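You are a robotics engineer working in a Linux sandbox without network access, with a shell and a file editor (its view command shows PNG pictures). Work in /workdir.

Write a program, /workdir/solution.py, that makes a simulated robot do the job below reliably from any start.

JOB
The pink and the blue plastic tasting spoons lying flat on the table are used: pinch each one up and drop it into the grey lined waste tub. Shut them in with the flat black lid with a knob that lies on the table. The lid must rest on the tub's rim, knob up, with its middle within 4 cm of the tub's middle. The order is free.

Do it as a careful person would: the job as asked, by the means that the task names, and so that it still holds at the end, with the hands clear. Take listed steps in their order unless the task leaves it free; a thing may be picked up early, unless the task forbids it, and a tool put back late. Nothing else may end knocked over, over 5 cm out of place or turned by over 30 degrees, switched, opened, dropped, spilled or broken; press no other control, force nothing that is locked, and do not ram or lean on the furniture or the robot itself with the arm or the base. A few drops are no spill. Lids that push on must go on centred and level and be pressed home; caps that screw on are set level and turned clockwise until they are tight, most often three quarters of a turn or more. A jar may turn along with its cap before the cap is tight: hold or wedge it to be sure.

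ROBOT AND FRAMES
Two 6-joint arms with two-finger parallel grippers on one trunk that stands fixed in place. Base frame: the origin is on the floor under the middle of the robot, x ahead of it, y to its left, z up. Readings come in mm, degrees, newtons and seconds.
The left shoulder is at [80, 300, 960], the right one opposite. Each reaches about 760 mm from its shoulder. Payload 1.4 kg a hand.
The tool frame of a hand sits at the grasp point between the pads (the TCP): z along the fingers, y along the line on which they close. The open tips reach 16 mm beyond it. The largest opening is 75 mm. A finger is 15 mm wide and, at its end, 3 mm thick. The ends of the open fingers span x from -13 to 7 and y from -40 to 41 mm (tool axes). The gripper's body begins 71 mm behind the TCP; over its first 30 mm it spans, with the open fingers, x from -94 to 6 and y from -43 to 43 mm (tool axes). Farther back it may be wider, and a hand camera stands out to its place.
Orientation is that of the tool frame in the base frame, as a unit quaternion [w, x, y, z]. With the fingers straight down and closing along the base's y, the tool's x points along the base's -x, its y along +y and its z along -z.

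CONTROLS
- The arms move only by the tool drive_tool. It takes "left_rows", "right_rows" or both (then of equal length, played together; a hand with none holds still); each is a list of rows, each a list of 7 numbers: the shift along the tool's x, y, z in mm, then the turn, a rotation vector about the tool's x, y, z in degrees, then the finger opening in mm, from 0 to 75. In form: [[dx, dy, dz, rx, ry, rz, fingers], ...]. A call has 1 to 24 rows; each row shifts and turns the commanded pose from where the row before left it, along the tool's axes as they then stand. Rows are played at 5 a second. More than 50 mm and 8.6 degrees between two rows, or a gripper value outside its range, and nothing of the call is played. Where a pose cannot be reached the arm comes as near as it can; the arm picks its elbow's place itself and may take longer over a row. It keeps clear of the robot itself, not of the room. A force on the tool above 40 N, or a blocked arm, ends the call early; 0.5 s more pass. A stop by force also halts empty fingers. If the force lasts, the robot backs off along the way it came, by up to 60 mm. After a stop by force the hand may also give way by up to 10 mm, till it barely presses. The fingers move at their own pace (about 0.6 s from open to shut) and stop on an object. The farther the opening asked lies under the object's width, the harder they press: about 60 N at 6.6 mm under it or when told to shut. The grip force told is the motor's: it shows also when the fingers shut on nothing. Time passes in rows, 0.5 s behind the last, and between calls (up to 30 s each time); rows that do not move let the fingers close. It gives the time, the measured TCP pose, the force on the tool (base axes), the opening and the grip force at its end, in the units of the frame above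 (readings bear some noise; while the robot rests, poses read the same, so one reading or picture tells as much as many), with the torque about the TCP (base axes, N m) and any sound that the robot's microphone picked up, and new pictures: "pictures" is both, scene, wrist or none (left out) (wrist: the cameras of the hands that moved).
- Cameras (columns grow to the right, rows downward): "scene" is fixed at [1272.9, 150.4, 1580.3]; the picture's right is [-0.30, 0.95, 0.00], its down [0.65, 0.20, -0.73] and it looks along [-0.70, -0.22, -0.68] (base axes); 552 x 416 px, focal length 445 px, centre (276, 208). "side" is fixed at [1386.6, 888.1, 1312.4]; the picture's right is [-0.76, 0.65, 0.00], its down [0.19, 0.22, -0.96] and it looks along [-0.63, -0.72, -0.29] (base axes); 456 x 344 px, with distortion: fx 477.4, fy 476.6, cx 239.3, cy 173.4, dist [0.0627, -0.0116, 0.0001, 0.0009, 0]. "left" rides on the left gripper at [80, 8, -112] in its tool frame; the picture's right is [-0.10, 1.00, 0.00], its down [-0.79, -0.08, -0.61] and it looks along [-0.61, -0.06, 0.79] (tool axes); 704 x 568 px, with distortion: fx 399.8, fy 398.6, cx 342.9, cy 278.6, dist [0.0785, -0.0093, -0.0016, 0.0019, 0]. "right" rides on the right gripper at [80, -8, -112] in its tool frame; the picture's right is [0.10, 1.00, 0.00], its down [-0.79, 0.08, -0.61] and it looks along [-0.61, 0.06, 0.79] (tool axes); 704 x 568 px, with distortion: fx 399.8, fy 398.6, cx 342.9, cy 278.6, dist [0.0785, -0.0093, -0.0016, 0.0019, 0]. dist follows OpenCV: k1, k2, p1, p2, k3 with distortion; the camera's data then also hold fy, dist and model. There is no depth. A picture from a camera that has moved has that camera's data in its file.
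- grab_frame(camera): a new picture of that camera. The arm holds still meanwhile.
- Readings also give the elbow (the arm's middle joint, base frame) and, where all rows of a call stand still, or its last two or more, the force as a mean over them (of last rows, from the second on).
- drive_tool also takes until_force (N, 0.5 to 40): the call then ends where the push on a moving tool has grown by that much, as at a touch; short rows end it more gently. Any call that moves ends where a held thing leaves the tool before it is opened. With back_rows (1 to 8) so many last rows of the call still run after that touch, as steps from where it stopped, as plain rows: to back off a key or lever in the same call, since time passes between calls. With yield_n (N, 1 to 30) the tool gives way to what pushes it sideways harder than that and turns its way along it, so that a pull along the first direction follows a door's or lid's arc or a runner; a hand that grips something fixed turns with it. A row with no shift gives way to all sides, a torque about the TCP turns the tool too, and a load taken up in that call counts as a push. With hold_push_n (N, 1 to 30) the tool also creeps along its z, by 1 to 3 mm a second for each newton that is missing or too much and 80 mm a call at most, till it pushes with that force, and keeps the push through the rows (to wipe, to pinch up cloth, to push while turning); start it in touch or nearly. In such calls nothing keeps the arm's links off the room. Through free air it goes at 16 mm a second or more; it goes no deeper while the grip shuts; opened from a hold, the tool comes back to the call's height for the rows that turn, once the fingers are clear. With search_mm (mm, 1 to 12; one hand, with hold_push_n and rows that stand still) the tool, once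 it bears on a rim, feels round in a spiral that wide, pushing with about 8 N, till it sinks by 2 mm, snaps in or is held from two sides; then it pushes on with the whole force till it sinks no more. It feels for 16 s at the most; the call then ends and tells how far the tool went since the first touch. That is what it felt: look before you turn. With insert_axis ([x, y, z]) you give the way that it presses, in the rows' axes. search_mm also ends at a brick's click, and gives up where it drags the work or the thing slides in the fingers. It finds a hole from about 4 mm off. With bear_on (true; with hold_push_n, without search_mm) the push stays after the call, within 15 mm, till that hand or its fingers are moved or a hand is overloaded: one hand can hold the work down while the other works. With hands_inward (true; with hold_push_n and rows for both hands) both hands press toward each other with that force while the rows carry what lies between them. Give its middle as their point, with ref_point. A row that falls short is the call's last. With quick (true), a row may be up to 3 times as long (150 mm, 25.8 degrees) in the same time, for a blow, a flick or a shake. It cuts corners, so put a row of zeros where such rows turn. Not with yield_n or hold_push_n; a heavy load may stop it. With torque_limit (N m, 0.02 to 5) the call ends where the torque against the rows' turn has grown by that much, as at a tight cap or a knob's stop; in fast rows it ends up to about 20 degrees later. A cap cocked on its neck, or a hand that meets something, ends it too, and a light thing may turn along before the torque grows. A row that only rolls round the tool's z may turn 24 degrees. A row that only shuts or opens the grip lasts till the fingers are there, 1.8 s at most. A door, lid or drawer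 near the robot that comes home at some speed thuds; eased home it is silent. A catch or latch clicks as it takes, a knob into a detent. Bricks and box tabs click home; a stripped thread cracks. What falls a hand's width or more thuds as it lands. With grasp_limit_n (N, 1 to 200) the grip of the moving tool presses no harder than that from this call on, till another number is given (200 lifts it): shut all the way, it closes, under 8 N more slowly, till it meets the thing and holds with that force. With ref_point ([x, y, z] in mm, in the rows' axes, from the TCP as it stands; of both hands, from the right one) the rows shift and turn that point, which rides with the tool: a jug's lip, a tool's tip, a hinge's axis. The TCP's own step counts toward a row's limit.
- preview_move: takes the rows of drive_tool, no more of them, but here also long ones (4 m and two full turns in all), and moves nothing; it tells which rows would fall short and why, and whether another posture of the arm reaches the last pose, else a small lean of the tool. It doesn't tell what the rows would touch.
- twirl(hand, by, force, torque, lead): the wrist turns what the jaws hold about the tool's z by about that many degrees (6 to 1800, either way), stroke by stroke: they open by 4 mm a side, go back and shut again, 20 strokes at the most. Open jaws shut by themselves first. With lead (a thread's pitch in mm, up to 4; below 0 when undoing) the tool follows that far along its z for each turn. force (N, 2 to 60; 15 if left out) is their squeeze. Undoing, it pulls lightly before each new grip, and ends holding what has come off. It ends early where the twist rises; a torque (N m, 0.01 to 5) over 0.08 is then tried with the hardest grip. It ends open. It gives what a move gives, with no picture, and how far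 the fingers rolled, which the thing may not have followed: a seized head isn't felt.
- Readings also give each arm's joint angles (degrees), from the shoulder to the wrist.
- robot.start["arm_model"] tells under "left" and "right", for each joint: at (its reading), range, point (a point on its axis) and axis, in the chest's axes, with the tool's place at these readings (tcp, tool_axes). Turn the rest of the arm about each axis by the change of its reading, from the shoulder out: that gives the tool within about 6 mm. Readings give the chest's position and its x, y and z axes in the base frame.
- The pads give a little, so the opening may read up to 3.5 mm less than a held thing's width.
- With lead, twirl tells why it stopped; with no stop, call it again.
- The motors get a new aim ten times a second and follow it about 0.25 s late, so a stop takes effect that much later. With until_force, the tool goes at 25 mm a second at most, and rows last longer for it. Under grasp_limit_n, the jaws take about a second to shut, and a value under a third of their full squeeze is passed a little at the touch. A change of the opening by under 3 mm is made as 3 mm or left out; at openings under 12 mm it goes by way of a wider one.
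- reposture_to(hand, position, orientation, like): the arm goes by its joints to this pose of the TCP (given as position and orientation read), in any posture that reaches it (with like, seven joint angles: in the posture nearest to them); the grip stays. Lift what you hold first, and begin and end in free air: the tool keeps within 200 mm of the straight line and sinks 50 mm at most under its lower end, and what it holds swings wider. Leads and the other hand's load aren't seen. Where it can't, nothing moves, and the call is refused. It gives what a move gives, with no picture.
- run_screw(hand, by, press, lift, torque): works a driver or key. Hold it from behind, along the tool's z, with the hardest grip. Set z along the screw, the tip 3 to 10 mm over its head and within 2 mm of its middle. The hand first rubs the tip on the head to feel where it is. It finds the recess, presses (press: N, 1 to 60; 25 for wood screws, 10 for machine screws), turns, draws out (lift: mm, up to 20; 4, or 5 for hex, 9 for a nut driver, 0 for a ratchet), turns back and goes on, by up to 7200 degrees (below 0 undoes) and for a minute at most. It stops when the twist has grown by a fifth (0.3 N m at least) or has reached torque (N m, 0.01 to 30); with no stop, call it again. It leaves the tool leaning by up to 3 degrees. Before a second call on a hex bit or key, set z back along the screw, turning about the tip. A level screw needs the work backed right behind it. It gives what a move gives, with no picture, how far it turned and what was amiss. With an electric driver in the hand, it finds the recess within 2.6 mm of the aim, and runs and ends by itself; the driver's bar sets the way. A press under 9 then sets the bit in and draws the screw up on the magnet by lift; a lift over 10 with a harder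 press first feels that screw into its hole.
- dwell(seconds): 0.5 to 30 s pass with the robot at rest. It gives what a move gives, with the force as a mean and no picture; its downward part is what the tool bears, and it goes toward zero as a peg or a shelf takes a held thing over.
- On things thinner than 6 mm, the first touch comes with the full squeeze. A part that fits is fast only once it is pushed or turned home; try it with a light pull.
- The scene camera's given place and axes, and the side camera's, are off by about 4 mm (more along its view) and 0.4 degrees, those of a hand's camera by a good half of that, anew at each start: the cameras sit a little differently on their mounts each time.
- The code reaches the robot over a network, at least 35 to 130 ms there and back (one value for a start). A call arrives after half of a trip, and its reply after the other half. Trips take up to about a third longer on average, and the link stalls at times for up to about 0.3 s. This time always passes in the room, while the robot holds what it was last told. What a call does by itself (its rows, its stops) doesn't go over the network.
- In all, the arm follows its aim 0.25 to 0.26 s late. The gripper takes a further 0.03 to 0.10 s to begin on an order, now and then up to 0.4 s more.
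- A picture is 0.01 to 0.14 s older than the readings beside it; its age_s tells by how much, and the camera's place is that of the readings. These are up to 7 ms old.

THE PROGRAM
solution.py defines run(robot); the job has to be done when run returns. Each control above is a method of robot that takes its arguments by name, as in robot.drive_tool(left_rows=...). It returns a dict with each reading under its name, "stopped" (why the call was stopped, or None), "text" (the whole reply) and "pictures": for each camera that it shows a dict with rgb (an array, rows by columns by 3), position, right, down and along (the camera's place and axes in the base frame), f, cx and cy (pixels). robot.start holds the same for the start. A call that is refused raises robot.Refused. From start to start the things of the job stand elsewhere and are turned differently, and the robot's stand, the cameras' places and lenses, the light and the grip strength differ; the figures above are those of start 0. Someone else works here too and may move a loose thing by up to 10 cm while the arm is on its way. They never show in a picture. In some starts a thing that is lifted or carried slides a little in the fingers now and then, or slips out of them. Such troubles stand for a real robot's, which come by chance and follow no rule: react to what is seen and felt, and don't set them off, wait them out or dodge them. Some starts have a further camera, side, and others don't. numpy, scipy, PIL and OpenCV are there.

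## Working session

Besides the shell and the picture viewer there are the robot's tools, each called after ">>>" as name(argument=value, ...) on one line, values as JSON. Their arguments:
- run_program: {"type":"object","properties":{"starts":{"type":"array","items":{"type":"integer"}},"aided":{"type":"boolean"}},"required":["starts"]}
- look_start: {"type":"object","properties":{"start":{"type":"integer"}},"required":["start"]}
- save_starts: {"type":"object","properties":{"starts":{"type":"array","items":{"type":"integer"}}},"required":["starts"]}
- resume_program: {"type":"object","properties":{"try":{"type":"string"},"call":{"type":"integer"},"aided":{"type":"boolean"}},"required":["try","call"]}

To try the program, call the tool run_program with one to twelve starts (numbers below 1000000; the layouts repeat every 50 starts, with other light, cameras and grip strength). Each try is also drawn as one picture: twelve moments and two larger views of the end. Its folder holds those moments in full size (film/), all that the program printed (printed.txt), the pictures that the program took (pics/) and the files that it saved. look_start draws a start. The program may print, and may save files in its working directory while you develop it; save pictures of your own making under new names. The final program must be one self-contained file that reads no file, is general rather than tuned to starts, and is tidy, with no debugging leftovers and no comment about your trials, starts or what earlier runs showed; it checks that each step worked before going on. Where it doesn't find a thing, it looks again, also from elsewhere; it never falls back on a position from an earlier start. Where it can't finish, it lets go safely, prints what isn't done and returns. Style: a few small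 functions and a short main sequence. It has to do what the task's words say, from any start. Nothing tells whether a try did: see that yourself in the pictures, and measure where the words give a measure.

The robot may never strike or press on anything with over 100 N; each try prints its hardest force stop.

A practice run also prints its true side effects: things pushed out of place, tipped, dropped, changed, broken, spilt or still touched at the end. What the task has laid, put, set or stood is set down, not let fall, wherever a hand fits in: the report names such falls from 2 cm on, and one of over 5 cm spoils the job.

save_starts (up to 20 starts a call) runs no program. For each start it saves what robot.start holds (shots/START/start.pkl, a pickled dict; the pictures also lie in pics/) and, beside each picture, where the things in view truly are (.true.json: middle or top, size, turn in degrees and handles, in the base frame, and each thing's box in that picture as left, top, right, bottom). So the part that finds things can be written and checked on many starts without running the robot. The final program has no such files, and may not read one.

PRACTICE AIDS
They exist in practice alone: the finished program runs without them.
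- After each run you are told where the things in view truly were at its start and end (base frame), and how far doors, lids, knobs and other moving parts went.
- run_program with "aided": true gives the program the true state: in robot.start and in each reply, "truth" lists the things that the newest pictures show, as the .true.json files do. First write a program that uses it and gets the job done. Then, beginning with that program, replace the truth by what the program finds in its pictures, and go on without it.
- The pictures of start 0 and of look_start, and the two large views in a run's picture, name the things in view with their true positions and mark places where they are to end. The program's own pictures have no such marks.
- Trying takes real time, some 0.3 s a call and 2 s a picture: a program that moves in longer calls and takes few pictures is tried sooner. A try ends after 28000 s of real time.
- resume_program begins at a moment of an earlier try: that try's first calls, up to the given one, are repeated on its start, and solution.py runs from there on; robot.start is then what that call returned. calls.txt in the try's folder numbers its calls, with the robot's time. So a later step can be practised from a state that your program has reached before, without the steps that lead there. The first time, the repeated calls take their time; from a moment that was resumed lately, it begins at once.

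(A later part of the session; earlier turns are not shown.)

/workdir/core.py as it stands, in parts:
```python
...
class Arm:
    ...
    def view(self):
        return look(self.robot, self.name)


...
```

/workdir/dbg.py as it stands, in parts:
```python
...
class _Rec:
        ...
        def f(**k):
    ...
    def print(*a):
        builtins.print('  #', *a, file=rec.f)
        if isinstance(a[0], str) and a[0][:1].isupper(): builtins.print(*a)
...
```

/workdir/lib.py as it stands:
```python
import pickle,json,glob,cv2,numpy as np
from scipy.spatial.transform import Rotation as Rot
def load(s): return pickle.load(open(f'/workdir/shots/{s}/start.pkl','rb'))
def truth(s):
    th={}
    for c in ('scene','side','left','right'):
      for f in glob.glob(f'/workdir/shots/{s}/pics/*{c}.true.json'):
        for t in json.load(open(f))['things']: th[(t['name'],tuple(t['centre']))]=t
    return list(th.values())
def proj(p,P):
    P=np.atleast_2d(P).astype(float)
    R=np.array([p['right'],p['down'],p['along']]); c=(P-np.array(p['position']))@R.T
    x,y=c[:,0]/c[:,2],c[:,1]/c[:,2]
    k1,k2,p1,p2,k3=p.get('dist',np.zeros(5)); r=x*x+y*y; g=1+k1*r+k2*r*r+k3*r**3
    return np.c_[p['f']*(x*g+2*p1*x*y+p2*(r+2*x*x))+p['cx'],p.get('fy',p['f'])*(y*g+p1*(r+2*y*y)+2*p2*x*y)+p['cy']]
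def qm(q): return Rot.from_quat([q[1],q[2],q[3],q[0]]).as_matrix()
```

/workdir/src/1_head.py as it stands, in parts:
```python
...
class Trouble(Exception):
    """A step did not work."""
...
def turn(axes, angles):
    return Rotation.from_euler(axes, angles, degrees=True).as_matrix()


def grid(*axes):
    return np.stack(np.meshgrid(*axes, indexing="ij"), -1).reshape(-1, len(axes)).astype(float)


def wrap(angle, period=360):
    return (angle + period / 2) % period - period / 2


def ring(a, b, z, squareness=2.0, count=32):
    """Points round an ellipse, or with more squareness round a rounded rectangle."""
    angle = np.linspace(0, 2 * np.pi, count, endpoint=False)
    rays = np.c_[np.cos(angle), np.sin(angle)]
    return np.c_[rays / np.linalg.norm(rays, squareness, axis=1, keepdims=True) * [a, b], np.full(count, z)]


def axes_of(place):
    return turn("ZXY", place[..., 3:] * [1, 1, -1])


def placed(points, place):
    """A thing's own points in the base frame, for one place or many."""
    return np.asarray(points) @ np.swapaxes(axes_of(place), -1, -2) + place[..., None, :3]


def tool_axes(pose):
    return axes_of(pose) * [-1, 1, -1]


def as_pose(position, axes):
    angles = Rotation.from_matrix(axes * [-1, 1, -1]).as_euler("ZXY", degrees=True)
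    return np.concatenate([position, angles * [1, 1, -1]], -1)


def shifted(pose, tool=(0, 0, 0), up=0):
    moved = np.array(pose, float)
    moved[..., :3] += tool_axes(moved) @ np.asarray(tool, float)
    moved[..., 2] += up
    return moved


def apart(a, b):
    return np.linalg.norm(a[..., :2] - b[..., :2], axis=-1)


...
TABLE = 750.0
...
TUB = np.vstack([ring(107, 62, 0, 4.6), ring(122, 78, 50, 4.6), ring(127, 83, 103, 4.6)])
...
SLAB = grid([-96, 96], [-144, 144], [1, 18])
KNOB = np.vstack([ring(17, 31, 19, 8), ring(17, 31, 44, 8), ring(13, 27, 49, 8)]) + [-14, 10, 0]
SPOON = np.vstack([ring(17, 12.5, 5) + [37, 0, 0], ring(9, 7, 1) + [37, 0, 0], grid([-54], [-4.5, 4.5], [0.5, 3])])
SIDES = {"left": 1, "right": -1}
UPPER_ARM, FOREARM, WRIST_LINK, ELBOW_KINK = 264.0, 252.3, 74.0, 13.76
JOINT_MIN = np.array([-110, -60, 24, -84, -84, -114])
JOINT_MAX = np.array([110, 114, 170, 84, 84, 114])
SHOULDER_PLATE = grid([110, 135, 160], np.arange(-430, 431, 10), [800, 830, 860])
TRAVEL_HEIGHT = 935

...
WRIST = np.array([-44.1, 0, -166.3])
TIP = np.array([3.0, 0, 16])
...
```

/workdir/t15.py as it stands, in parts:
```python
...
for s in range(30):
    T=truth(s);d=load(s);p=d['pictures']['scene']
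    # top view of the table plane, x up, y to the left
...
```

View /workdir/v/a.png

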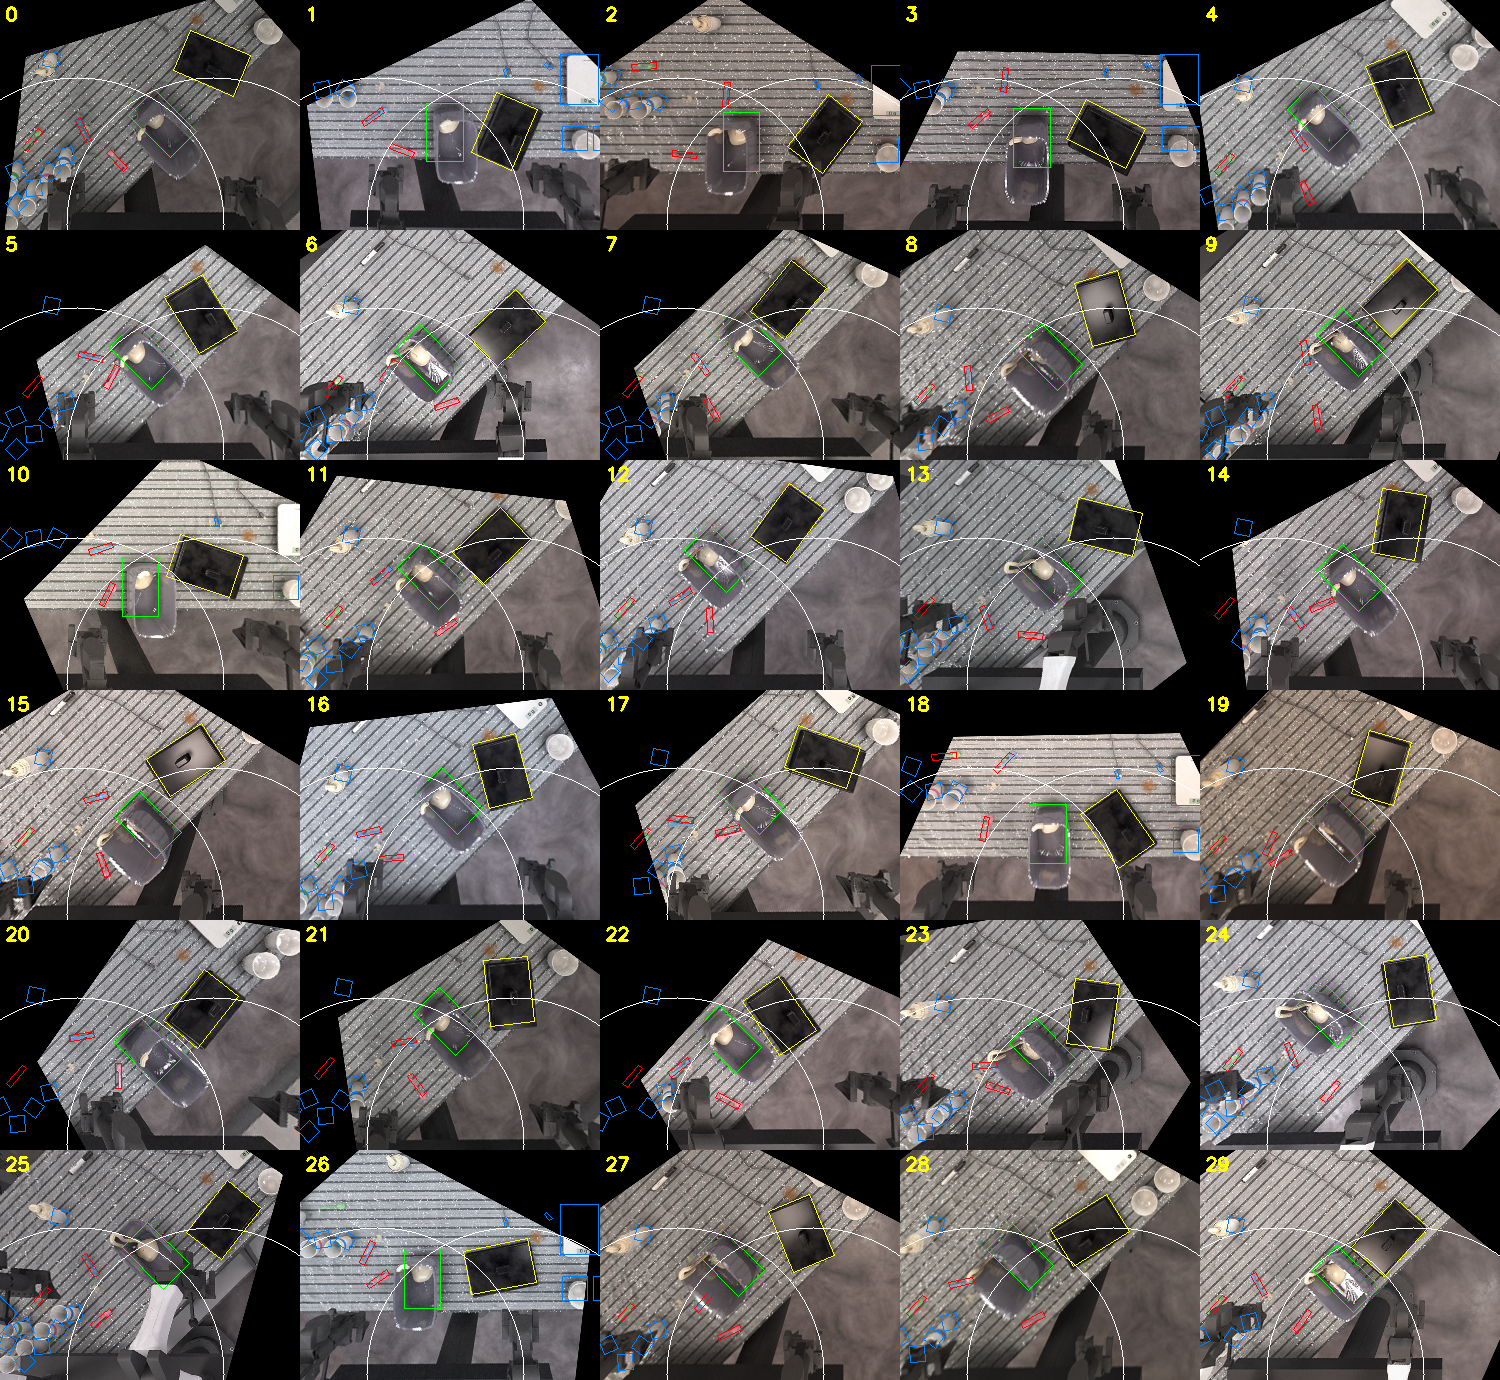

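```bash
cd /workdir && cat > src/2_arm.py <<'E'
# ---------------------------------------------------------------- arms

class Arm:
    """One arm. Its joints are soft, so each move is reckoned from the measured pose."""

    def __init__(self, robot, name):
        self.robot, self.name, self.reply, self.opening = robot, name, robot.start, 75
        self.base = np.array([60.0, 300 * SIDES[name], 960])

    @property
    def pose(self):
        axes = Rotation.from_quat(np.roll(self.reply[self.name + "_orientation"], -1)).as_matrix()
        return as_pose(self.reply[self.name + "_position"], axes)

    @property
    def width(self):
        return self.reply[self.name + "_gripper_width"]

    def joints(self, poses):
        axes = tool_axes(poses)
        wrist = poses[:, :3] + axes @ WRIST - self.base
        swing = np.degrees(np.arctan2(wrist[:, 1], wrist[:, 0]))
        pitch, side, roll = Rotation.from_matrix(turn("Z", -swing) @ axes).as_euler("YXZ", degrees=True).T
        out = np.hypot(wrist[:, 0], wrist[:, 1]) - 20
        span = wrist[:, 2] + 1j * out - WRIST_LINK * np.exp(1j * np.radians(pitch))
        bend = np.arccos(np.clip((abs(span) ** 2 - UPPER_ARM ** 2 - FOREARM ** 2) / (2 * UPPER_ARM * FOREARM), -1, 1))
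        shoulder = np.angle(span / (UPPER_ARM + FOREARM * np.exp(1j * bend)), deg=True)
        elbow = np.degrees(bend) + ELBOW_KINK
        return np.c_[swing, shoulder, elbow, pitch % 360 - shoulder - elbow, side, roll]

    def slack(self, poses):
        """Degrees left to the nearest joint limit; below zero a pose is out of reach."""
        joints = self.joints(poses)
        return np.minimum(joints - JOINT_MIN, JOINT_MAX - joints).min(1)

    def within_reach(self, poses):
        swing, shoulder, elbow, wrist, side, roll = np.clip(self.joints(poses), JOINT_MIN, JOINT_MAX).T
        slopes = np.c_[shoulder, shoulder + elbow - ELBOW_KINK, shoulder + elbow + wrist]
        span = np.exp(1j * np.radians(slopes)) @ [UPPER_ARM, FOREARM, WRIST_LINK]
        flat = (span.imag + 20) * np.exp(1j * np.radians(swing))
        axes = turn("Z", swing) @ turn("YXZ", np.c_[slopes[:, 2], side, roll])
        return as_pose(self.base + np.c_[flat.real, flat.imag, span.real] - axes @ WRIST, axes)

    def drive(self, rows):
        rows = [[*map(float, row), float(self.opening)] for row in rows]
        self.reply = self.robot.drive_tool(**{self.name + "_rows": rows})

    def grip(self, opening):
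        self.opening = opening
        self.drive(np.zeros((3, 6)))

    def head_for(self, goal, step=30, start=None):
        """One smooth stroke toward the goal, with rows of about step mm."""
        start = self.pose if start is None else start
        way = goal - start
        count = int(max(np.linalg.norm(way[:3]), 6 * np.linalg.norm(way[3:])) / step) + 3
        eased = np.sin(np.linspace(0, np.pi / 2, count + 1)[1:, None]) ** 2
        path = np.vstack([start, self.within_reach(start + eased * way)])
        axes = Rotation.from_matrix(tool_axes(path))
        back = axes[:-1].inv()
        shifts, turns = back.apply(np.diff(path[:, :3], axis=0)), (back * axes[1:]).as_rotvec(degrees=True)
        parts = np.maximum(np.linalg.norm(shifts, axis=1) / 48, np.linalg.norm(turns, axis=1) / 8).astype(int) + 1
        self.drive(np.repeat(np.c_[shifts, turns] / parts[:, None], parts, 0)[:24])

    def move(self, goal, step=30, near=8):
        """Go as near to the goal as the arm reaches."""
        aim = self.within_reach(goal[None])[0]
        miss, stalls = np.inf, 0
        while True:
            before, miss = miss, max(abs(aim - self.pose)[:3].max(), 1.5 * abs(wrap(aim - self.pose))[3:].max())
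            stalls += miss > before - 3
            if miss < near or stalls > 2:
                break
            self.head_for(goal, step)
        if miss > 20:
            raise Trouble(f"the {self.name} arm did not get to its goal")

    def touch_down(self, drop):
        """Sink by about drop, and on until the hand sinks no more."""
        self.head_for(shifted(self.pose, up=-drop), 6)
        for _ in range(10):
            height = self.pose[2]
            self.head_for(shifted(self.pose, up=-5), 3)
            if height - self.pose[2] < 1.5:
                return
        raise Trouble(f"the {self.name} hand met nothing on its way down")

    def rise(self):
        if self.pose[2] < TRAVEL_HEIGHT - 15:
            self.move(at_height(self.pose, TRAVEL_HEIGHT), near=15)

    def go_over(self, goal):
        self.rise()
        self.move(at_height(goal, max(goal[2], TRAVEL_HEIGHT)), near=12)

    def swing_to(self, bearing, reach, height, lean):
        """Hold the hand out from the shoulder; the bearing counts outward."""
        yaw = bearing * SIDES[self.name]
        self.go_over(np.r_[self.base[:2] + reach * turn("Z", yaw)[:2, 0], height, yaw, 0, lean])

    def park(self):
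        self.swing_to(46, 360, TRAVEL_HEIGHT, 10)


E
python3 - <<'E'
s=open('/workdir/src/1_head.py').read()
s=s.replace('''def apart(a, b):''','''def at_height(pose, height):
    return shifted(pose, up=height - pose[..., 2])


def apart(a, b):''').replace("TRAVEL_HEIGHT = 935","TRAVEL_HEIGHT = 960")
open('/workdir/src/1_head.py','w').write(s)
E
cat > src/3_see.py <<'E'
# ---------------------------------------------------------------- seeing

DIRECTIONS = ring(1, 1, 0, count=36)[:, :2].T


def blur(image, sigma):
    return cv2.GaussianBlur(image, (0, 0), sigma)


def sample(image, pixels, outside=0.0):
    """The image's values at pixels of shape (rows, columns, 2)."""
    return cv2.remap(image, pixels.astype(np.float32), None, cv2.INTER_LINEAR, borderValue=(outside,) * 4)


class View:
    """A picture with its camera's data; colours are scaled so that the table reads 1."""

    def __init__(self, robot, camera):
        picture = robot.grab_frame(camera=camera)["pictures"][camera]
        self.eye = np.array(picture["position"], float)
        self.axes = np.array([picture["right"], picture["down"], picture["along"]], float)
        self.focal = np.array([picture["f"], picture.get("fy", picture["f"])])
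        self.centre = np.array([picture["cx"], picture["cy"]]) - 0.5
        self.lens = np.array(picture.get("dist", np.zeros(5)), float)
        rgb = picture["rgb"].astype(np.float32) + 1
        table = sample(rgb, self.project(grid(range(100, 900, 8), range(-600, 600, 8), [TABLE])[None]), np.nan)[0]
        low, high = np.nanpercentile(table[:, 1], [60, 85])
        self.rgb = rgb / np.median(table[(table[:, 1] >= low) & (table[:, 1] <= high)], 0)
        self.open = np.ones(rgb.shape[:2], np.float32)

    def project(self, points):
        local = (points - self.eye) @ self.axes.T
        x, y = np.moveaxis(local[..., :2] / np.maximum(local[..., 2:], 1), -1, 0).clip(-2, 2)
        k1, k2, p1, p2, _ = self.lens
        r = x * x + y * y
        gain = 1 + k1 * r + k2 * r * r + 2 * p1 * y + 2 * p2 * x
        return np.stack([x * gain + p2 * r, y * gain + p1 * r], -1) * self.focal + self.centre

    def silhouette(self, points):
        hull = cv2.convexHull(self.project(points).round().astype(np.int32))
        return cv2.fillConvexPoly(np.zeros_like(self.open), hull, 1)

    def ignore(self, points):
        """Leave out what the convex body round these points hides."""
        self.open *= 1 - cv2.dilate(self.silhouette(points), np.ones((9, 9)))

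    def ignore_hand(self, arm):
        finger = np.vstack([grid([-8, 8], [-2, 5], [18]), grid([-50, 8], [-2, 28], [-56])]) + [0, arm.width / 2, 0]
        body = np.vstack([grid([-94, 8], [-65, 65], [-54, -85]), grid([-130, -10], [-45, 45], [-270])])
        for part in (finger, finger * [1, -1, 1], body):
            self.ignore(placed(part * [-1, 1, -1], arm.pose))

    def slopes(self, image, sigma):
        """The image's gradient, scaled so that a step of 1 reads about 1."""
        field = np.dstack(np.gradient(image)[::-1]) * self.open[..., None]
        return blur(field, sigma) * 2.5 * float(np.hypot(sigma, 1))

    def edge_fit(self, slopes, bodies, count, rate=np.positive):
        """Mean fall of an image across the outline of each convex body (bodies, points, 3)."""
        rays = bodies - self.eye
        flat = rays[..., :2] * [1, -1] / np.maximum(-rays[..., 2:], 1)
        hull = np.take_along_axis(bodies, np.argmax(flat @ DIRECTIONS, 1)[..., None], 1)
        outline = self.project(np.linspace(hull, np.roll(hull, -1, 1), count, False, axis=2)).reshape(len(hull), -1, 2)
        outline = outline.clip(-5, np.add(self.open.shape[::-1], 5))
        steps = np.roll(outline, -1, 1) - outline
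        lengths = np.linalg.norm(steps, axis=2) + 1e-6
        across = sample(slopes, outline + steps / 2)
        fall = (across[..., 1] * steps[..., 0] - across[..., 0] * steps[..., 1]) / lengths
        return np.average(rate(fall), 1, lengths)


def search(score, places, spread, sigma, rounds=10):
    """The best-scoring place and its score, by random steps that shrink along with the blur."""
    random = np.random.default_rng(0)
    for scale in np.geomspace(1, 0.06, rounds):
        batches = np.array_split(places, len(places) // 2000 + 1)
        scores = np.concatenate([score(batch, max(0.8, sigma * scale)) for batch in batches])
        best = places[np.argsort(-scores)[:int(30 * scale) + 8]]
        a, b, c = random.choice(best, (3, 500))
        jitter = random.normal(size=a.shape) * random.random((len(a), 1)) * spread * 2 * scale
        places = np.vstack([best, a + (b - c) * random.random((len(a), 1)) ** 3 + jitter])
    return best[0], scores.max()


def strain(places, level, pose):
    """How far a thing seen from the hand is off its level, in units of the usual error of the hand's reading."""
    normals = axes_of(places)[..., 2]
    height = np.sum((pose[:3] - places[..., :3]) * normals, -1)
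    return np.stack([(pose[2] - height - level) / 5, normals[..., 0] / 0.055, normals[..., 1] / 0.055], -1)


def tub_score(view):
    """The liner is more violet than table and floor; cream and glints say nothing."""
    r, g, b = np.moveaxis(blur(view.rgb, 0.7), -1, 0)
    violet = np.clip((b - g - 0.1 * (r - g)) / (g + 0.15) / 0.05, 0, 1) - 0.5
    violet *= 1 - np.clip(np.maximum((g - b - 0.02) / 0.03, (g - 1.1) / 0.1), 0, 1)
    return lambda places, sigma: view.edge_fit(view.slopes(violet, max(sigma, 2)), placed(TUB, places), 3)


def find_tub(view):
    places = grid(range(280, 780, 30), range(-300, 330, 30), [TABLE], range(0, 180, 20), [0], [0])
    return search(tub_score(view), places, [15, 15, 0, 10, 0, 0], 7)


def slab_fit(view, places, sigma, count):
    dark = np.clip((0.8 - view.rgb[..., 1]) / 0.65, 0, 1)
    return view.edge_fit(view.slopes(dark, sigma), placed(SLAB, places), count)


def find_lid(view, places):
    """The lid's dark outline gives its place; the knob sits off its middle and tells which way round it lies."""
    lid, score = search(lambda p, sigma: slab_fit(view, p, sigma, 12), places, [12, 12, 0, 6, 0, 0], 5)
    both = lid + np.outer([0, 180], np.eye(6)[3])
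    shade = np.log(view.rgb[..., 1] + 0.1)
    block = grid(range(-27, 0, 4), range(-17, 38, 9), range(19, 50, 5))
    detail = sample(abs(blur(shade, 0.7) - blur(shade, 2.5)), view.project(placed(block, both)))
    return both[np.argmax(detail.mean(1))], score


def sight_lid(view, pose, lid):
    """The lid's place as the hand's camera has it."""
    shade = np.log(view.rgb[..., 1] + 0.1)

    def score(places, sigma):
        knob = view.edge_fit(view.slopes(shade, max(1, sigma / 2)), placed(KNOB, places), 6, lambda f: np.tanh(2 * abs(f)))
        return slab_fit(view, places, sigma + 1, 30) + 0.4 * knob - 0.004 * np.sum(strain(places, lid[2], pose) ** 2, 1)

    spread = [12, 12, 5, 3, 3, 3]
    return search(score, np.random.default_rng(0).normal(lid, spread, (1500, 6)), np.divide(spread, 3), 14, 14)


def tint(view, colour):
    """Above 1 where the picture has the spoon's colour."""
    r, g, b = np.moveaxis(blur(view.rgb, 0.6), -1, 0)
    excess = np.minimum(r - g, 6 * (b - g) + 0.1) / 0.14 if colour == "pink" else np.minimum(b - r, 3 * (b - g)) / 0.18
    return excess / (np.maximum(r, b) + 0.3)


def spoon_from(points):
    """How well a spoon explains these points of a 1.5 mm raster (0 to 1), and its place."""
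    mean = points.mean(0)
    axis = np.linalg.svd(points - mean, full_matrices=False)[2][0]
    along = (points - mean) @ axis
    if along.max() > -along.min():
        axis, along = -axis, -along
    middle = (along.max() + along.min()) / 2
    x, y = (along - middle) * 108 / np.clip(np.ptp(along), 80, 140), (points - mean) @ [-axis[1], axis[0], 0]
    bowl = np.hypot((x - 37) / 18, y / 13.5) < 1
    handle = (abs(y) < 5.5) & (abs(x) < 55) & ~bowl
    filled = min(1, bowl.sum() / 245, handle.sum() / 180)
    return filled * np.mean(bowl | handle), np.r_[(mean + middle * axis)[:2], TABLE, np.degrees(np.arctan2(axis[1], axis[0])), 0, 0]


def find_spoon(view, colour):
    """The most spoon-like patch of that colour, taken to lie on the table: likeness, place and pixels."""
    xs, ys = np.arange(100, 850, 1.5), np.arange(-500, 620, 1.5)
    table = grid(xs, ys, [TABLE + 3]).reshape(len(xs), len(ys), 3)
    mask = sample(tint(view, colour), view.project(table)) > 1
    labels, count = ndimage.label(ndimage.binary_dilation(mask, iterations=3))
    patches = [table[mask][labels[mask] == k + 1] for k in range(count)]
    found = [(*spoon_from(patch), patch) for patch in patches if len(patch) > 50]
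    return max(found, key=lambda f: f[0], default=(0, None, None))


def sight_spoon(view, pose, colour):
    """The spoon's place as the hand's camera has it; its known size tells how far off it is."""
    likeness, spoon, patch = find_spoon(view, colour)
    if spoon is None:
        return None, np.inf
    strength = tint(view, colour) * cv2.dilate(view.silhouette(patch), np.ones((13, 13)))
    pixels = np.argwhere(strength > max(1, 0.6 * np.median(strength[strength > 1])))[:, ::-1]
    extent = (pixels @ DIRECTIONS).max(0)

    def errors(place):
        return np.r_[((view.project(placed(SPOON, place)) @ DIRECTIONS).max(0) - extent) / 2, strain(place, TABLE, pose)]

    fit = min((least_squares(errors, spoon + [0, 0, 0, flip, 0, 0], loss="soft_l1") for flip in (0, 180)), key=lambda f: f.cost)
    return fit.x, fit.cost


E
cat > tl.py <<'E'
from lib import *
import time,sys
exec(''.join(open(f).read() for f in sorted(glob.glob('/workdir/src/*.py'))))
np.set_printoptions(precision=1,suppress=True,linewidth=230)
class Rb:
    def __init__(s,d): s.start=d
    def grab_frame(s,camera): return s.start
def log(n): return pickle.load(open(sorted(glob.glob(f'/workdir/runs/*{n}'))[-1]+'/log.pkl','rb'))
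def view_at(L,i):
    r=L[i][2];cam=list(r['pictures'])[0];v=View(Rb(r),cam);v.im=r['pictures'][cam]['rgb'][...,::-1].copy()
    arms={}
    for h in SIDES:
        j=i
        while h+'_position' not in L[j][2]: j-=1
        arms[h]=Arm(Rb(L[j][2]),h)
    return v,arms.get(cam,arms)
def draw(v,pts,col=(0,255,0)):
    rays=pts-v.eye;flat=(rays[:,:2]/np.maximum(-rays[:,2:],1)).astype(np.float32)
    h=pts[cv2.convexHull(flat,returnPoints=False)[:,0]];o=np.linspace(h,np.roll(h,-1,0),20,False,axis=1).reshape(-1,3)
    cv2.polylines(v.im,[(v.project(o)*8).astype(np.int32)],True,col,1,cv2.LINE_AA,3)
def tile(ims,n=3,size=(480,380),out='v/a.png'):
    ims=[cv2.resize(i,size,interpolation=cv2.INTER_AREA) for i in ims]
    while len(ims)%n: ims.append(ims[0]*0)
    cv2.imwrite('/workdir/'+out,np.vstack([np.hstack(ims[i:i+n]) for i in range(0,len(ims),n)]))
def tplace(t):
    p=np.r_[t['centre'][:2],t['foot_top_z'][0],t['yaw'],0,0]
    if 'tub' in t['name']: p[:3]=placed([[-5,0,0]],p)[0]
    return p
def tget(T,n): return [tplace(t) for t in T if n in t['name'] and 'size' in t]
E
cat > t16.py <<'E'
from tl import *
ims=[]
for run,sets in (('004_start0',(('pink',0,(13,16,18,22)),('blue',1,(46,48,50,55)))),('004_start10',(('pink',0,(13,15,17,26)),('blue',1,(54,57,63))))):
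    L=log(run);T=L[7][2]['truth']
    for col,k,idx in sets:
        t=tget(T,'spoon')[k];print(run,col,t)
        for i in idx:
            v,a=view_at(L,i);t0=time.time();sc,p,_=find_spoon(v,col);f,c=sight_spoon(v,a.pose,col)
            if p is None: print(i,None);continue
            Rz=turn('Z',t[3]);print(i,a.pose,'%.2f'%sc,(p-t)[:3]@Rz,'fit',(f-t)[:3]@Rz,wrap((f-t)[3:]),'%.1f'%c,'%.1fs'%(time.time()-t0))
            draw(v,placed(SPOON,f));c=v.project(f[:3]).astype(int).clip(100,440);ims.append(v.im[c[1]-100:c[1]+100,c[0]-100:c[0]+100])
tile(ims,5,(260,260))
E
python3 t16.py
```

```text
004_start0 pink [345. 124. 750.  44.   0.   0.]
13 [343.6 126.  930.6  43.7  -0.3   5.2] 0.94 [  0.4 -10.9   0. ] fit [  6.5 -12.2 -14.8] [ -4.9   5.1 -17.6] 6.7 0.1s
16 [343.9 123.7 834.7  44.1   0.4   5. ] 1.00 [-7.7 -6.2  0. ] fit [-8.2 -6.2  0.4] [-2.   0.4 -2.6] 1.7 0.1s
18 [346.8 117.5 794.6  42.6  -0.4   5.2] 1.00 [-8.8 -4.5  0. ] fit [-8.  -4.8 -1.7] [-2.1  0.2 -0.7] 1.6 0.1s
22 [346.1 117.3 768.7  41.6   0.3   4.9] 0.91 [-8.8 -2.7  0. ] fit [-7.3 -3.6 -3.4] [-2.2  0.4  0. ] 2.1 0.1s
004_start0 blue [477. 272. 750.  26.   0.   0.]
46 [480.5 274.1 931.5  26.1  -0.3   4.9] 0.98 [10. -6.  0.] fit [12.3 -6.5 -5.6] [-2.6  1.9 -6.8] 2.0 0.1s
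48 [478.4 270.  838.9  25.9  -0.    5.3] 1.00 [ 3.2 -2.7  0. ] fit [ 3.5 -2.9 -1.5] [-2.2  0.1  0.3] 1.1 0.1s
50 [482.4 272.2 792.8  24.2   0.4   4.9] 1.00 [2.5 0.3 0. ] fit [ 3.1  0.1 -2.3] [-2.1  0.1  0.9] 1.7 0.1s
55 [484.8 275.1 766.4  23.3   0.    5.5] 0.99 [1.1 2.5 0. ] fit [ 2.9  1.9 -4.8] [-1.8  0.4  2.1] 2.6 0.1s
004_start10 pink [458. 166. 750. -26.   0.   0.]
13 [383.3 206.8 932.8 -25.7  -3.9  40.5] 0.00 [-1.   5.5  0. ] fit [ 52.    3.7 -50.9] [178.7  -0.5  32.3] 31.0 0.1s
15 [375.4 211.6 818.1 -25.9  -3.9  40.3] 0.53 [-49.1   8.1   0. ] fit [ -2.2   6.2 -25.3] [ 1.3  4.3 -5.8] 5.6 0.1s
17 [395.2 198.7 781.  -26.4  -4.3  39.1] 0.37 [-54.1   7.1   0. ] fit [  9.    3.7 -26.3] [ 1.5  1.1 -5. ] 4.9 0.1s
26 [417.6 187.5 750.6 -25.9  -3.9  40.9] 0.15 [-76.1   9.    0. ] fit [ 16.8   5.4 -25.6] [ 1.9  2.9 -4.9] 8.7 0.1s
004_start10 blue [659. 195. 750. 108.   0.   0.]
54 [627.7 243.3 813.8 -61.9   4.   40.1] 0.90 [26.3  5.8  0. ] fit [ -0.4   1.1 -16.5] [0.3 1.  2.4] 3.7 0.1s
57 [628.2 239.7 783.8 -63.2   3.5  34.6] 0.82 [26.3  5.1  0. ] fit [ -6.7  -0.6 -17.6] [-0.4 -0.5  1.8] 6.3 0.1s
63 [640.8 227.8 759.1 -64.1   4.1  34.6] 0.63 [33.2  0.   0. ] fit [-10.   -6.9 -18. ] [ -1.7 -12.4   0.7] 14.1 0.1s
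```

View /workdir/v/a.png

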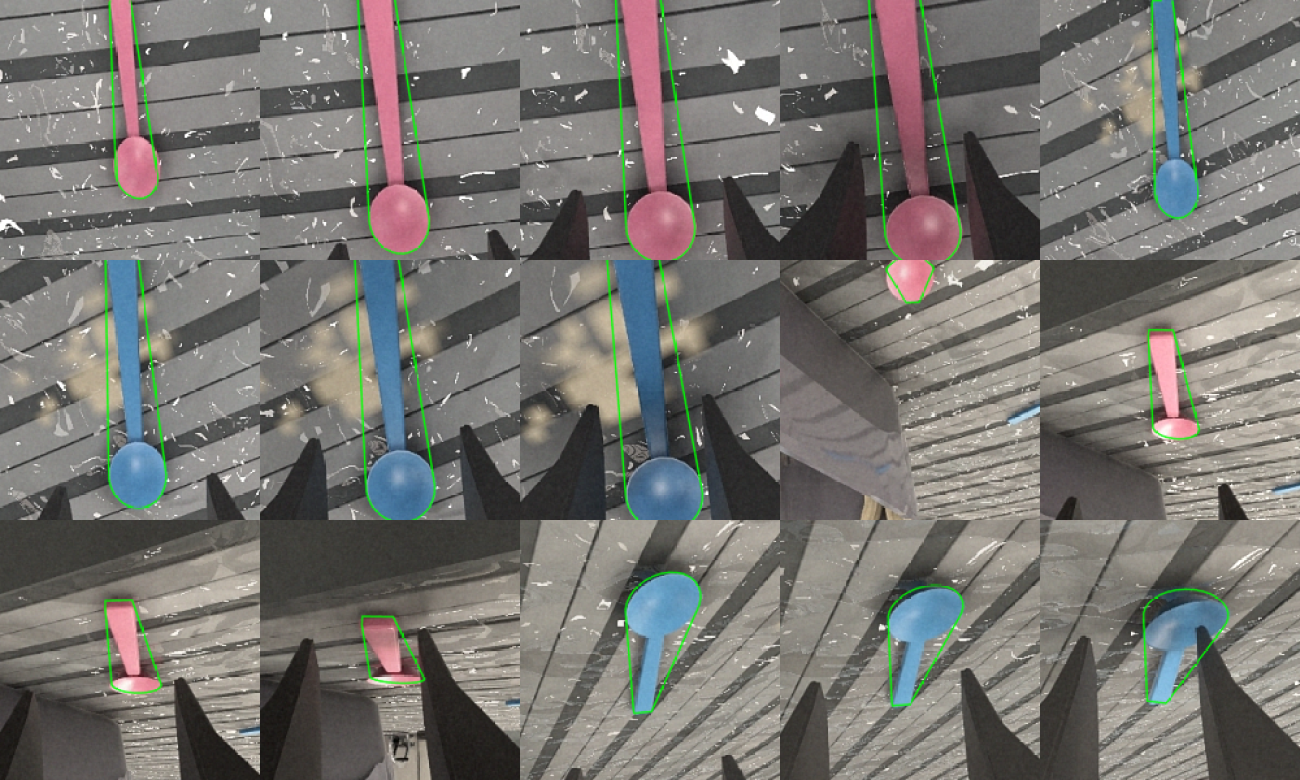

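```bash
cd /workdir && python3 - <<'E'
s=open('src/3_see.py').read()
i=s.index('def spoon_from(')
s=s[:i]+'''def fit_spoon(view, patch):
    """The spoon that best fills the outline of a patch: how well it matches (0 to 1), and its place."""
    pixels = np.argwhere(patch)[:, ::-1]
    extent = (pixels @ DIRECTIONS).max(0) + 0.2
    points = view.on_table(pixels)
    axis = np.linalg.eigh(np.cov(points.T))[1][:, -1]

    def errors(place):
        return np.r_[((view.project(placed(SPOON, place)) @ DIRECTIONS).max(0) - extent) / 2, view.strain(place, TABLE)]

    def match(place):
        model = view.silhouette(placed(BOWL, place)) + view.silhouette(placed(HANDLE, place)) > 0
        return np.sum(model & patch) / np.sum(model | patch)

    starts = [np.r_[points.mean(0), np.degrees(np.arctan2(axis[1], axis[0])) + flip, 0, 0] for flip in (0, 180)]
    spoon = max((least_squares(errors, start, loss="soft_l1", max_nfev=40).x for start in starts), key=match)
    return match(spoon), spoon


def find_spoon(view, colour):
    """The place of that spoon, if it is seen whole and lies on the table."""
    strength = tint(view, colour)
    labels, count = ndimage.label(ndimage.binary_dilation(strength > 1, iterations=2))
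    fits = []
    for label in range(1, count + 1):
        patch = (labels == label) & (strength > 1)
        if patch.sum() > 40:
            fits.append(fit_spoon(view, patch & (strength > 0.6 * np.median(strength[patch]))))
    return sorted(fits, key=lambda f: -f[0])


'''
i=s.index('def strain(');j=s.index('def tub_score')
s=s[:i]+s[j:]
s=s.replace('''    def silhouette(self, points):
        hull = cv2.convexHull(self.project(points).round().astype(np.int32))
        return cv2.fillConvexPoly(np.zeros_like(self.open), hull, 1)
''','''    def on_table(self, pixels):
        rays = np.c_[(pixels - self.centre) / self.focal, np.ones(len(pixels))] @ self.axes
        return self.eye + rays * (TABLE - self.eye[2]) / np.minimum(rays[:, 2:], -0.05)

    def strain(self, places, level):
        """How far places are tilted and off their level, in units of this camera's usual error."""
        normals = axes_of(places)[..., 2]
        rise = self.eye[2] - level - np.sum((self.eye - places[..., :3]) * normals, -1)
        return np.stack([rise / 9, normals[..., 0] / 0.055, normals[..., 1] / 0.055], -1) * self.sureness

    def silhouette(self, points):
        hull = cv2.convexHull(self.project(points).round().astype(np.int32))
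        return cv2.fillConvexPoly(np.zeros_like(self.open), hull, 1)
''').replace('''        rgb = picture["rgb"]''','''        self.sureness = 1 if camera in SIDES else 50
        rgb = picture["rgb"]''').replace('def sight_lid(view, pose, lid)','def sight_lid(view, lid)').replace('strain(places, lid[2], pose)','view.strain(places, lid[2])')
open('src/3_see.py','w').write(s)
s=open('src/1_head.py').read()
i=s.index('SPOON =');j=s.index('\n',i)
s=s[:i]+'''BOWL = np.vstack([ring(17, 12.3, 4.2), ring(9, 7, 1)]) + [37, 0, 0]
HANDLE = np.vstack([grid([-54], [-4.5, 4.5], [0.5, 3]), grid([22], [-2.8, 2.8], [1, 3])])
SPOON = np.vstack([BOWL, HANDLE])'''+s[j:]
open('src/1_head.py','w').write(s)
E
cat > t16.py <<'E'
from tl import *
for run,sets in (('004_start0',(('pink',0,(13,16,18,22)),('blue',1,(46,48,50,55)))),('004_start10',(('pink',0,(13,15,17,26)),('blue',1,(54,57,63))))):
    L=log(run);T=L[7][2]['truth']
    for col,k,idx in sets:
        t=tget(T,'spoon')[k]
        for i in idx:
            v,a=view_at(L,i);t0=time.time();F=find_spoon(v,col);c,f=F[0]
            Rz=turn('Z',t[3]);print(i,'%.2f'%c,(f-t)[:3]@Rz,wrap((f-t)[3:]),v.strain(f,750),'tip',((shifted(a.pose,TIP)-f)[:3]@axes_of(f)),['%.2f'%g[0] for g in F[1:]])
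for s in range(30):
    d=load(s);T=truth(s);o=f'{s}'
    for cam in ('scene','side','left'):
        if cam not in d['pictures']: continue
        v=View(Rb(d),cam);o+=f' | {cam}'
        for col in ('pink','blue'):
            for c,f in find_spoon(v,col)[:2]:
                t=min(tget(T,'spoon'),key=lambda t:apart(t,f))
                if c>.3: o+=f' {col[0]}{c:.2f}/{apart(t,f):.0f}/{wrap(f[3]-t[3]):.0f}'+(f'/s{np.linalg.norm(v.strain(f,750)):.0f}' if cam=='left' else '')
    print(o)
E
python3 t16.py
cat > t17.py <<'E'
from tl import *
ims=[]
for run,idx in (('005_start1',(8,10,12)),('005_start21',(9,11,13)),('005_start9',(33,35))):
    L=log(run);t=tget(L[29 if '9' in run else 6][2]['truth'],'lid')[0]
    for i in idx:
        v,a=view_at(L,i);v.ignore_hand(a);t0=time.time()
        for o in ([0,0,0,0,0,0],[15,-15,0,2,0,0],[-15,15,0,-2,0,0]):
            f,c=sight_lid(v,t+o);print(i,f-t,'%.2f'%c,end=' | ')
        print('%.1fs'%((time.time()-t0)/3))
        v.im[v.open==0]//=2;v.im[v.open==0,2]+=60;draw(v,placed(SLAB,f));draw(v,placed(KNOB,f));ims.append(v.im)
tile(ims)
E
python3 t17.py
```

```text
13 0.82 [ 10.7 -13.5 -29. ] [ -3.3   2.5 -11.6] [-0.2  3.3  1.8] tip [-51.1  23.6 186. ] ['0.21']
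16 0.94 [-8.3 -6.2  1.3] [-2.   0.1 -2. ] [0.5 0.5 0.4] tip [ 3.1  7.2 67.4] ['0.51']
18 0.93 [-8.3 -4.8 -0.3] [-2.2  0.1 -0.7] [0.1 0.2 0.1] tip [ 3.3 -1.1 28.7] []
22 0.93 [-7.7 -3.5 -1.8] [-2.2  0.3 -0.2] [-0.2  0.1 -0. ] tip [ 2.3 -1.8  4.3] ['0.53', '0.18']
46 0.90 [13.5 -6.7 -9.4] [-2.2  0.6 -3.5] [-0.3  1.1  0.3] tip [-22.    8.3 173.7] []
48 0.95 [ 3.1 -2.8  0.2] [-2.3  0.   0.3] [-0.  -0.1 -0. ] tip [-3.9  0.3 72.5] ['0.63']
50 0.95 [ 2.7  0.1 -0.5] [-2.1  0.1  0.6] [-0.2 -0.2 -0.1] tip [ 1.  -2.1 27.1] []
55 0.91 [ 2.4  2.1 -2.9] [-1.9  0.1  1.5] [-0.6 -0.4 -0.2] tip [ 4.7 -2.5  2.9] []
13 0.61 [ 160.7 -122.5  -75.7] [-23.9   6.6 -29.7] [17.9  4.4 -8.1] tip [-352.1   46.5   76. ] ['0.57', '0.48', '0.05']
15 0.80 [  0.2   6.1 -26.1] [ 1.7  2.2 -4.8] [-0.7  1.1 -1.3] tip [-92.8   3.4  72.6] ['0.52']
17 0.82 [  6.9   3.9 -24.9] [ 1.5  0.8 -4.6] [-0.8  1.2 -0.8] tip [-73.   -0.7  35.9] ['0.51']
26 0.72 [ 13.4   5.5 -24.1] [ 1.9  2.8 -4.6] [-0.9  1.  -1.4] tip [-51.8  -2.6   6.7] ['0.40']
54 0.93 [  1.2   1.3 -15.1] [0.3 0.3 3. ] [-0.6  0.4 -0.9] tip [50.  11.3 62.2] ['0.54', '0.42']
57 0.90 [ -4.6  -0.2 -16. ] [-0.4 -1.   2.4] [-1.  -0.1 -0.8] tip [51.5 13.6 33.1] ['0.08']
63 0.74 [ -7.3  -6.4 -16.5] [ -1.7 -12.8   1.4] [-1.9 -3.7 -1.6] tip [37.7 10.1 12.4] ['0.30', '0.28']
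0 | scene p0.83/17/-2 b0.80/14/-2 | side p0.83/17/-1 b0.85/13/-0 | left p0.55/67/4/s12 b0.93/5/-3/s0
1 | scene p0.86/18/-2 b0.85/17/-0 | side | left p0.96/10/3/s1 p0.61/363/-50/s7 b0.92/3/3/s0
2 | scene p0.87/5/1 b0.85/3/-2 | side p0.78/6/4 b0.81/4/-2 | left p0.97/6/2/s0 p0.64/188/103/s33 b0.58/124/-98/s5
3 | scene p0.85/7/-0 b0.90/8/-1 | side p0.70/3/4 p0.48/1037/47 b0.88/7/-0 | left p0.93/3/2/s0 p0.65/276/79/s33 b0.92/7/1/s1
4 | scene p0.84/5/0 b0.77/5/-1 | side p0.86/2/-2 b0.82/4/-2 | left b0.89/13/-5/s0 b0.63/418/44/s6
5 | scene p0.87/7/-1 b0.84/6/0 | side p0.76/13/2 b0.84/11/0 | left p0.95/4/-2/s1 p0.65/719/150/s8 b0.75/49/21/s9 b0.70/76/-93/s35
6 | scene p0.78/5/1 | side p0.79/16/0 p0.39/1275/-132 b0.77/10/-2 b0.39/1458/-163 | left b0.87/6/3/s0
7 | scene p0.78/21/-1 b0.86/19/-0 | side p0.32/271/134 b0.34/168/141 | left b0.73/43/-19/s8 b0.54/97/-74/s24
8 | scene p0.75/15/2 | side p0.70/8/7 b0.89/6/1 | left b0.95/9/1/s1
9 | scene p0.84/18/0 b0.82/18/-0 | side p0.84/3/-2 b0.86/6/-0 | left b0.49/107/-8/s11
10 | scene p0.86/4/0 b0.91/3/0 b0.59/1403/94 | side p0.79/15/4 b0.89/11/-1 | left p0.89/10/1/s2 p0.52/357/49/s10 b0.82/8/7/s3 b0.55/1074/61/s8
11 | scene p0.80/8/1 b0.85/7/2 | side p0.69/16/3 b0.36/156/-37 | left b0.94/10/2/s1
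12 | scene p0.83/6/-0 b0.78/7/1 | side p0.69/1/4 b0.83/2/0 | left p0.68/37/-2/s3 b0.91/8/5/s1
13 | scene p0.87/12/-0 b0.79/12/-1 | side b0.71/10/-3 | left b0.51/19/5/s5
14 | scene p0.71/5/2 b0.87/10/-1 | side b0.81/12/-0 | left p0.84/4/2/s1 b0.70/11/3/s2
15 | scene p0.84/6/-2 b0.83/5/1 | side p0.79/3/0 b0.86/1/1 | left b0.74/79/-169/s5
16 | scene p0.70/2/-1 b0.83/8/-0 | side p0.34/17/-13 b0.65/15/-5 | left b0.96/10/2/s0
17 | scene p0.74/16/0 b0.90/18/1 | side b0.62/6/-5 | left p0.68/30/6/s4 b0.94/2/6/s0
18 | scene p0.84/23/-0 b0.85/18/-0 | side p0.68/8/-6 p0.32/259/4 b0.86/8/-1 | left p0.90/5/3/s0 p0.66/226/105/s32 b0.65/17/3/s1 b0.59/171/-93/s6
19 | scene p0.79/15/0 b0.84/14/-1 | side p0.87/5/1 b0.81/2/1 | left p0.59/120/-9/s14 b0.64/11/-0/s5
20 | scene p0.85/5/-0 b0.88/4/1 | side p0.81/6/1 b0.90/4/0 b0.31/223/67 | left p0.49/70/-24/s8 b0.93/6/-0/s0
21 | scene p0.90/12/-1 b0.91/9/0 | side p0.33/272/3 b0.80/4/1 b0.31/239/65 | left p0.67/73/-157/s8 b0.68/126/158/s17 b0.64/242/-4/s18
22 | scene p0.88/12/-0 b0.87/10/1 | side | left b0.94/12/-3/s0
23 | scene p0.85/4/1 b0.51/8/1 | side p0.76/8/-4 b0.86/5/-1 | left p0.60/49/-6/s13 b0.95/9/2/s1
24 | scene p0.75/8/-0 b0.73/13/2 | side b0.77/7/0 | left b0.93/6/-4/s0
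25 | scene p0.83/8/0 b0.83/6/-0 | side p0.77/7/6 p0.42/279/5 b0.78/8/-3 b0.36/209/70 | left p0.61/42/-120/s26 b0.74/12/0/s1
26 | scene p0.90/5/0 b0.86/4/-1 | side p0.66/6/2 b0.77/5/1 | left p0.90/12/5/s0 p0.62/785/141/s11 b0.71/21/8/s1
27 | scene p0.77/15/3 | side p0.62/10/1 b0.50/10/10 | left b0.96/2/2/s1 b0.52/298/171/s39
28 | scene p0.83/7/1 b0.31/10/8 | side p0.70/1/4 | left b0.63/109/154/s9 b0.57/57/9/s14
29 | scene p0.86/12/1 b0.85/13/0 | side p0.82/7/4 b0.92/5/-1 | left p0.60/39/120/s35 b0.77/11/3/s1
8 [19.9 -1.5  1.4  1.1 -3.5  0.6] 0.52 | 8 [33.7 -7.3 -0.3  1.4 -0.3  2. ] 0.47 | 8 [19.9 -1.5  1.5  1.1 -3.4  0.5] 0.52 | 1.7s
10 [16.6 -2.9  0.7  0.8 -3.5  0.5] 0.43 | 10 [32.7 -8.3 -2.   2.6 -0.5  2.3] 0.40 | 10 [16.8 -2.8  0.5  1.  -3.3  0.8] 0.43 | 1.5s
12 [14.1 -2.3 -0.1  0.6 -3.6  0.6] 0.39 | 12 [31.6 -9.2 -1.2  2.7 -0.5  1.8] 0.40 | 12 [14.  -2.2 -0.2  0.6 -3.6  0.7] 0.39 | 1.5s
9 [ 22.   -1.7 -24.    8.8  -5.    2.4] 0.30 | 9 [ 17.9  -3.1 -21.5   7.2  -5.6   4.6] 0.30 | 9 [-14.2  -5.    1.1  -0.6   0.3   2.3] 0.30 | 1.6s
11 [-4.6  2.7 -9.5  3.  -3.8 -4.1] 0.36 | 11 [-5.2  2.4 -9.2  3.1 -3.8 -3.9] 0.36 | 11 [-4.   2.9 -9.8  3.1 -3.7 -4.3] 0.36 | 1.6s
13 [ 4.9  6.6 -8.4  1.5 -1.7 -3.7] 0.32 | 13 [ 5.6  6.5 -7.6  2.8 -2.5 -3.3] 0.33 | 13 [-0.8  5.2 -6.9  2.8 -1.9 -3.3] 0.32 | 1.5s
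33 [ 11.1 -17.7 -19.   -2.    2.7  -1.3] 0.41 | 33 [ 11.1 -17.7 -18.4  -2.2   2.1  -1.3] 0.41 | 33 [ 11.1 -17.9 -19.2  -2.2   2.9  -1.5] 0.41 | 1.5s
35 [ 11.5 -17.7 -15.8  -2.5   2.7  -1.1] 0.43 | 35 [ 11.7 -17.7 -15.6  -2.6   2.4  -1.2] 0.43 | 35 [ 11.4 -17.5 -15.1  -2.5   2.1  -1.1] 0.43 | 1.6s
```

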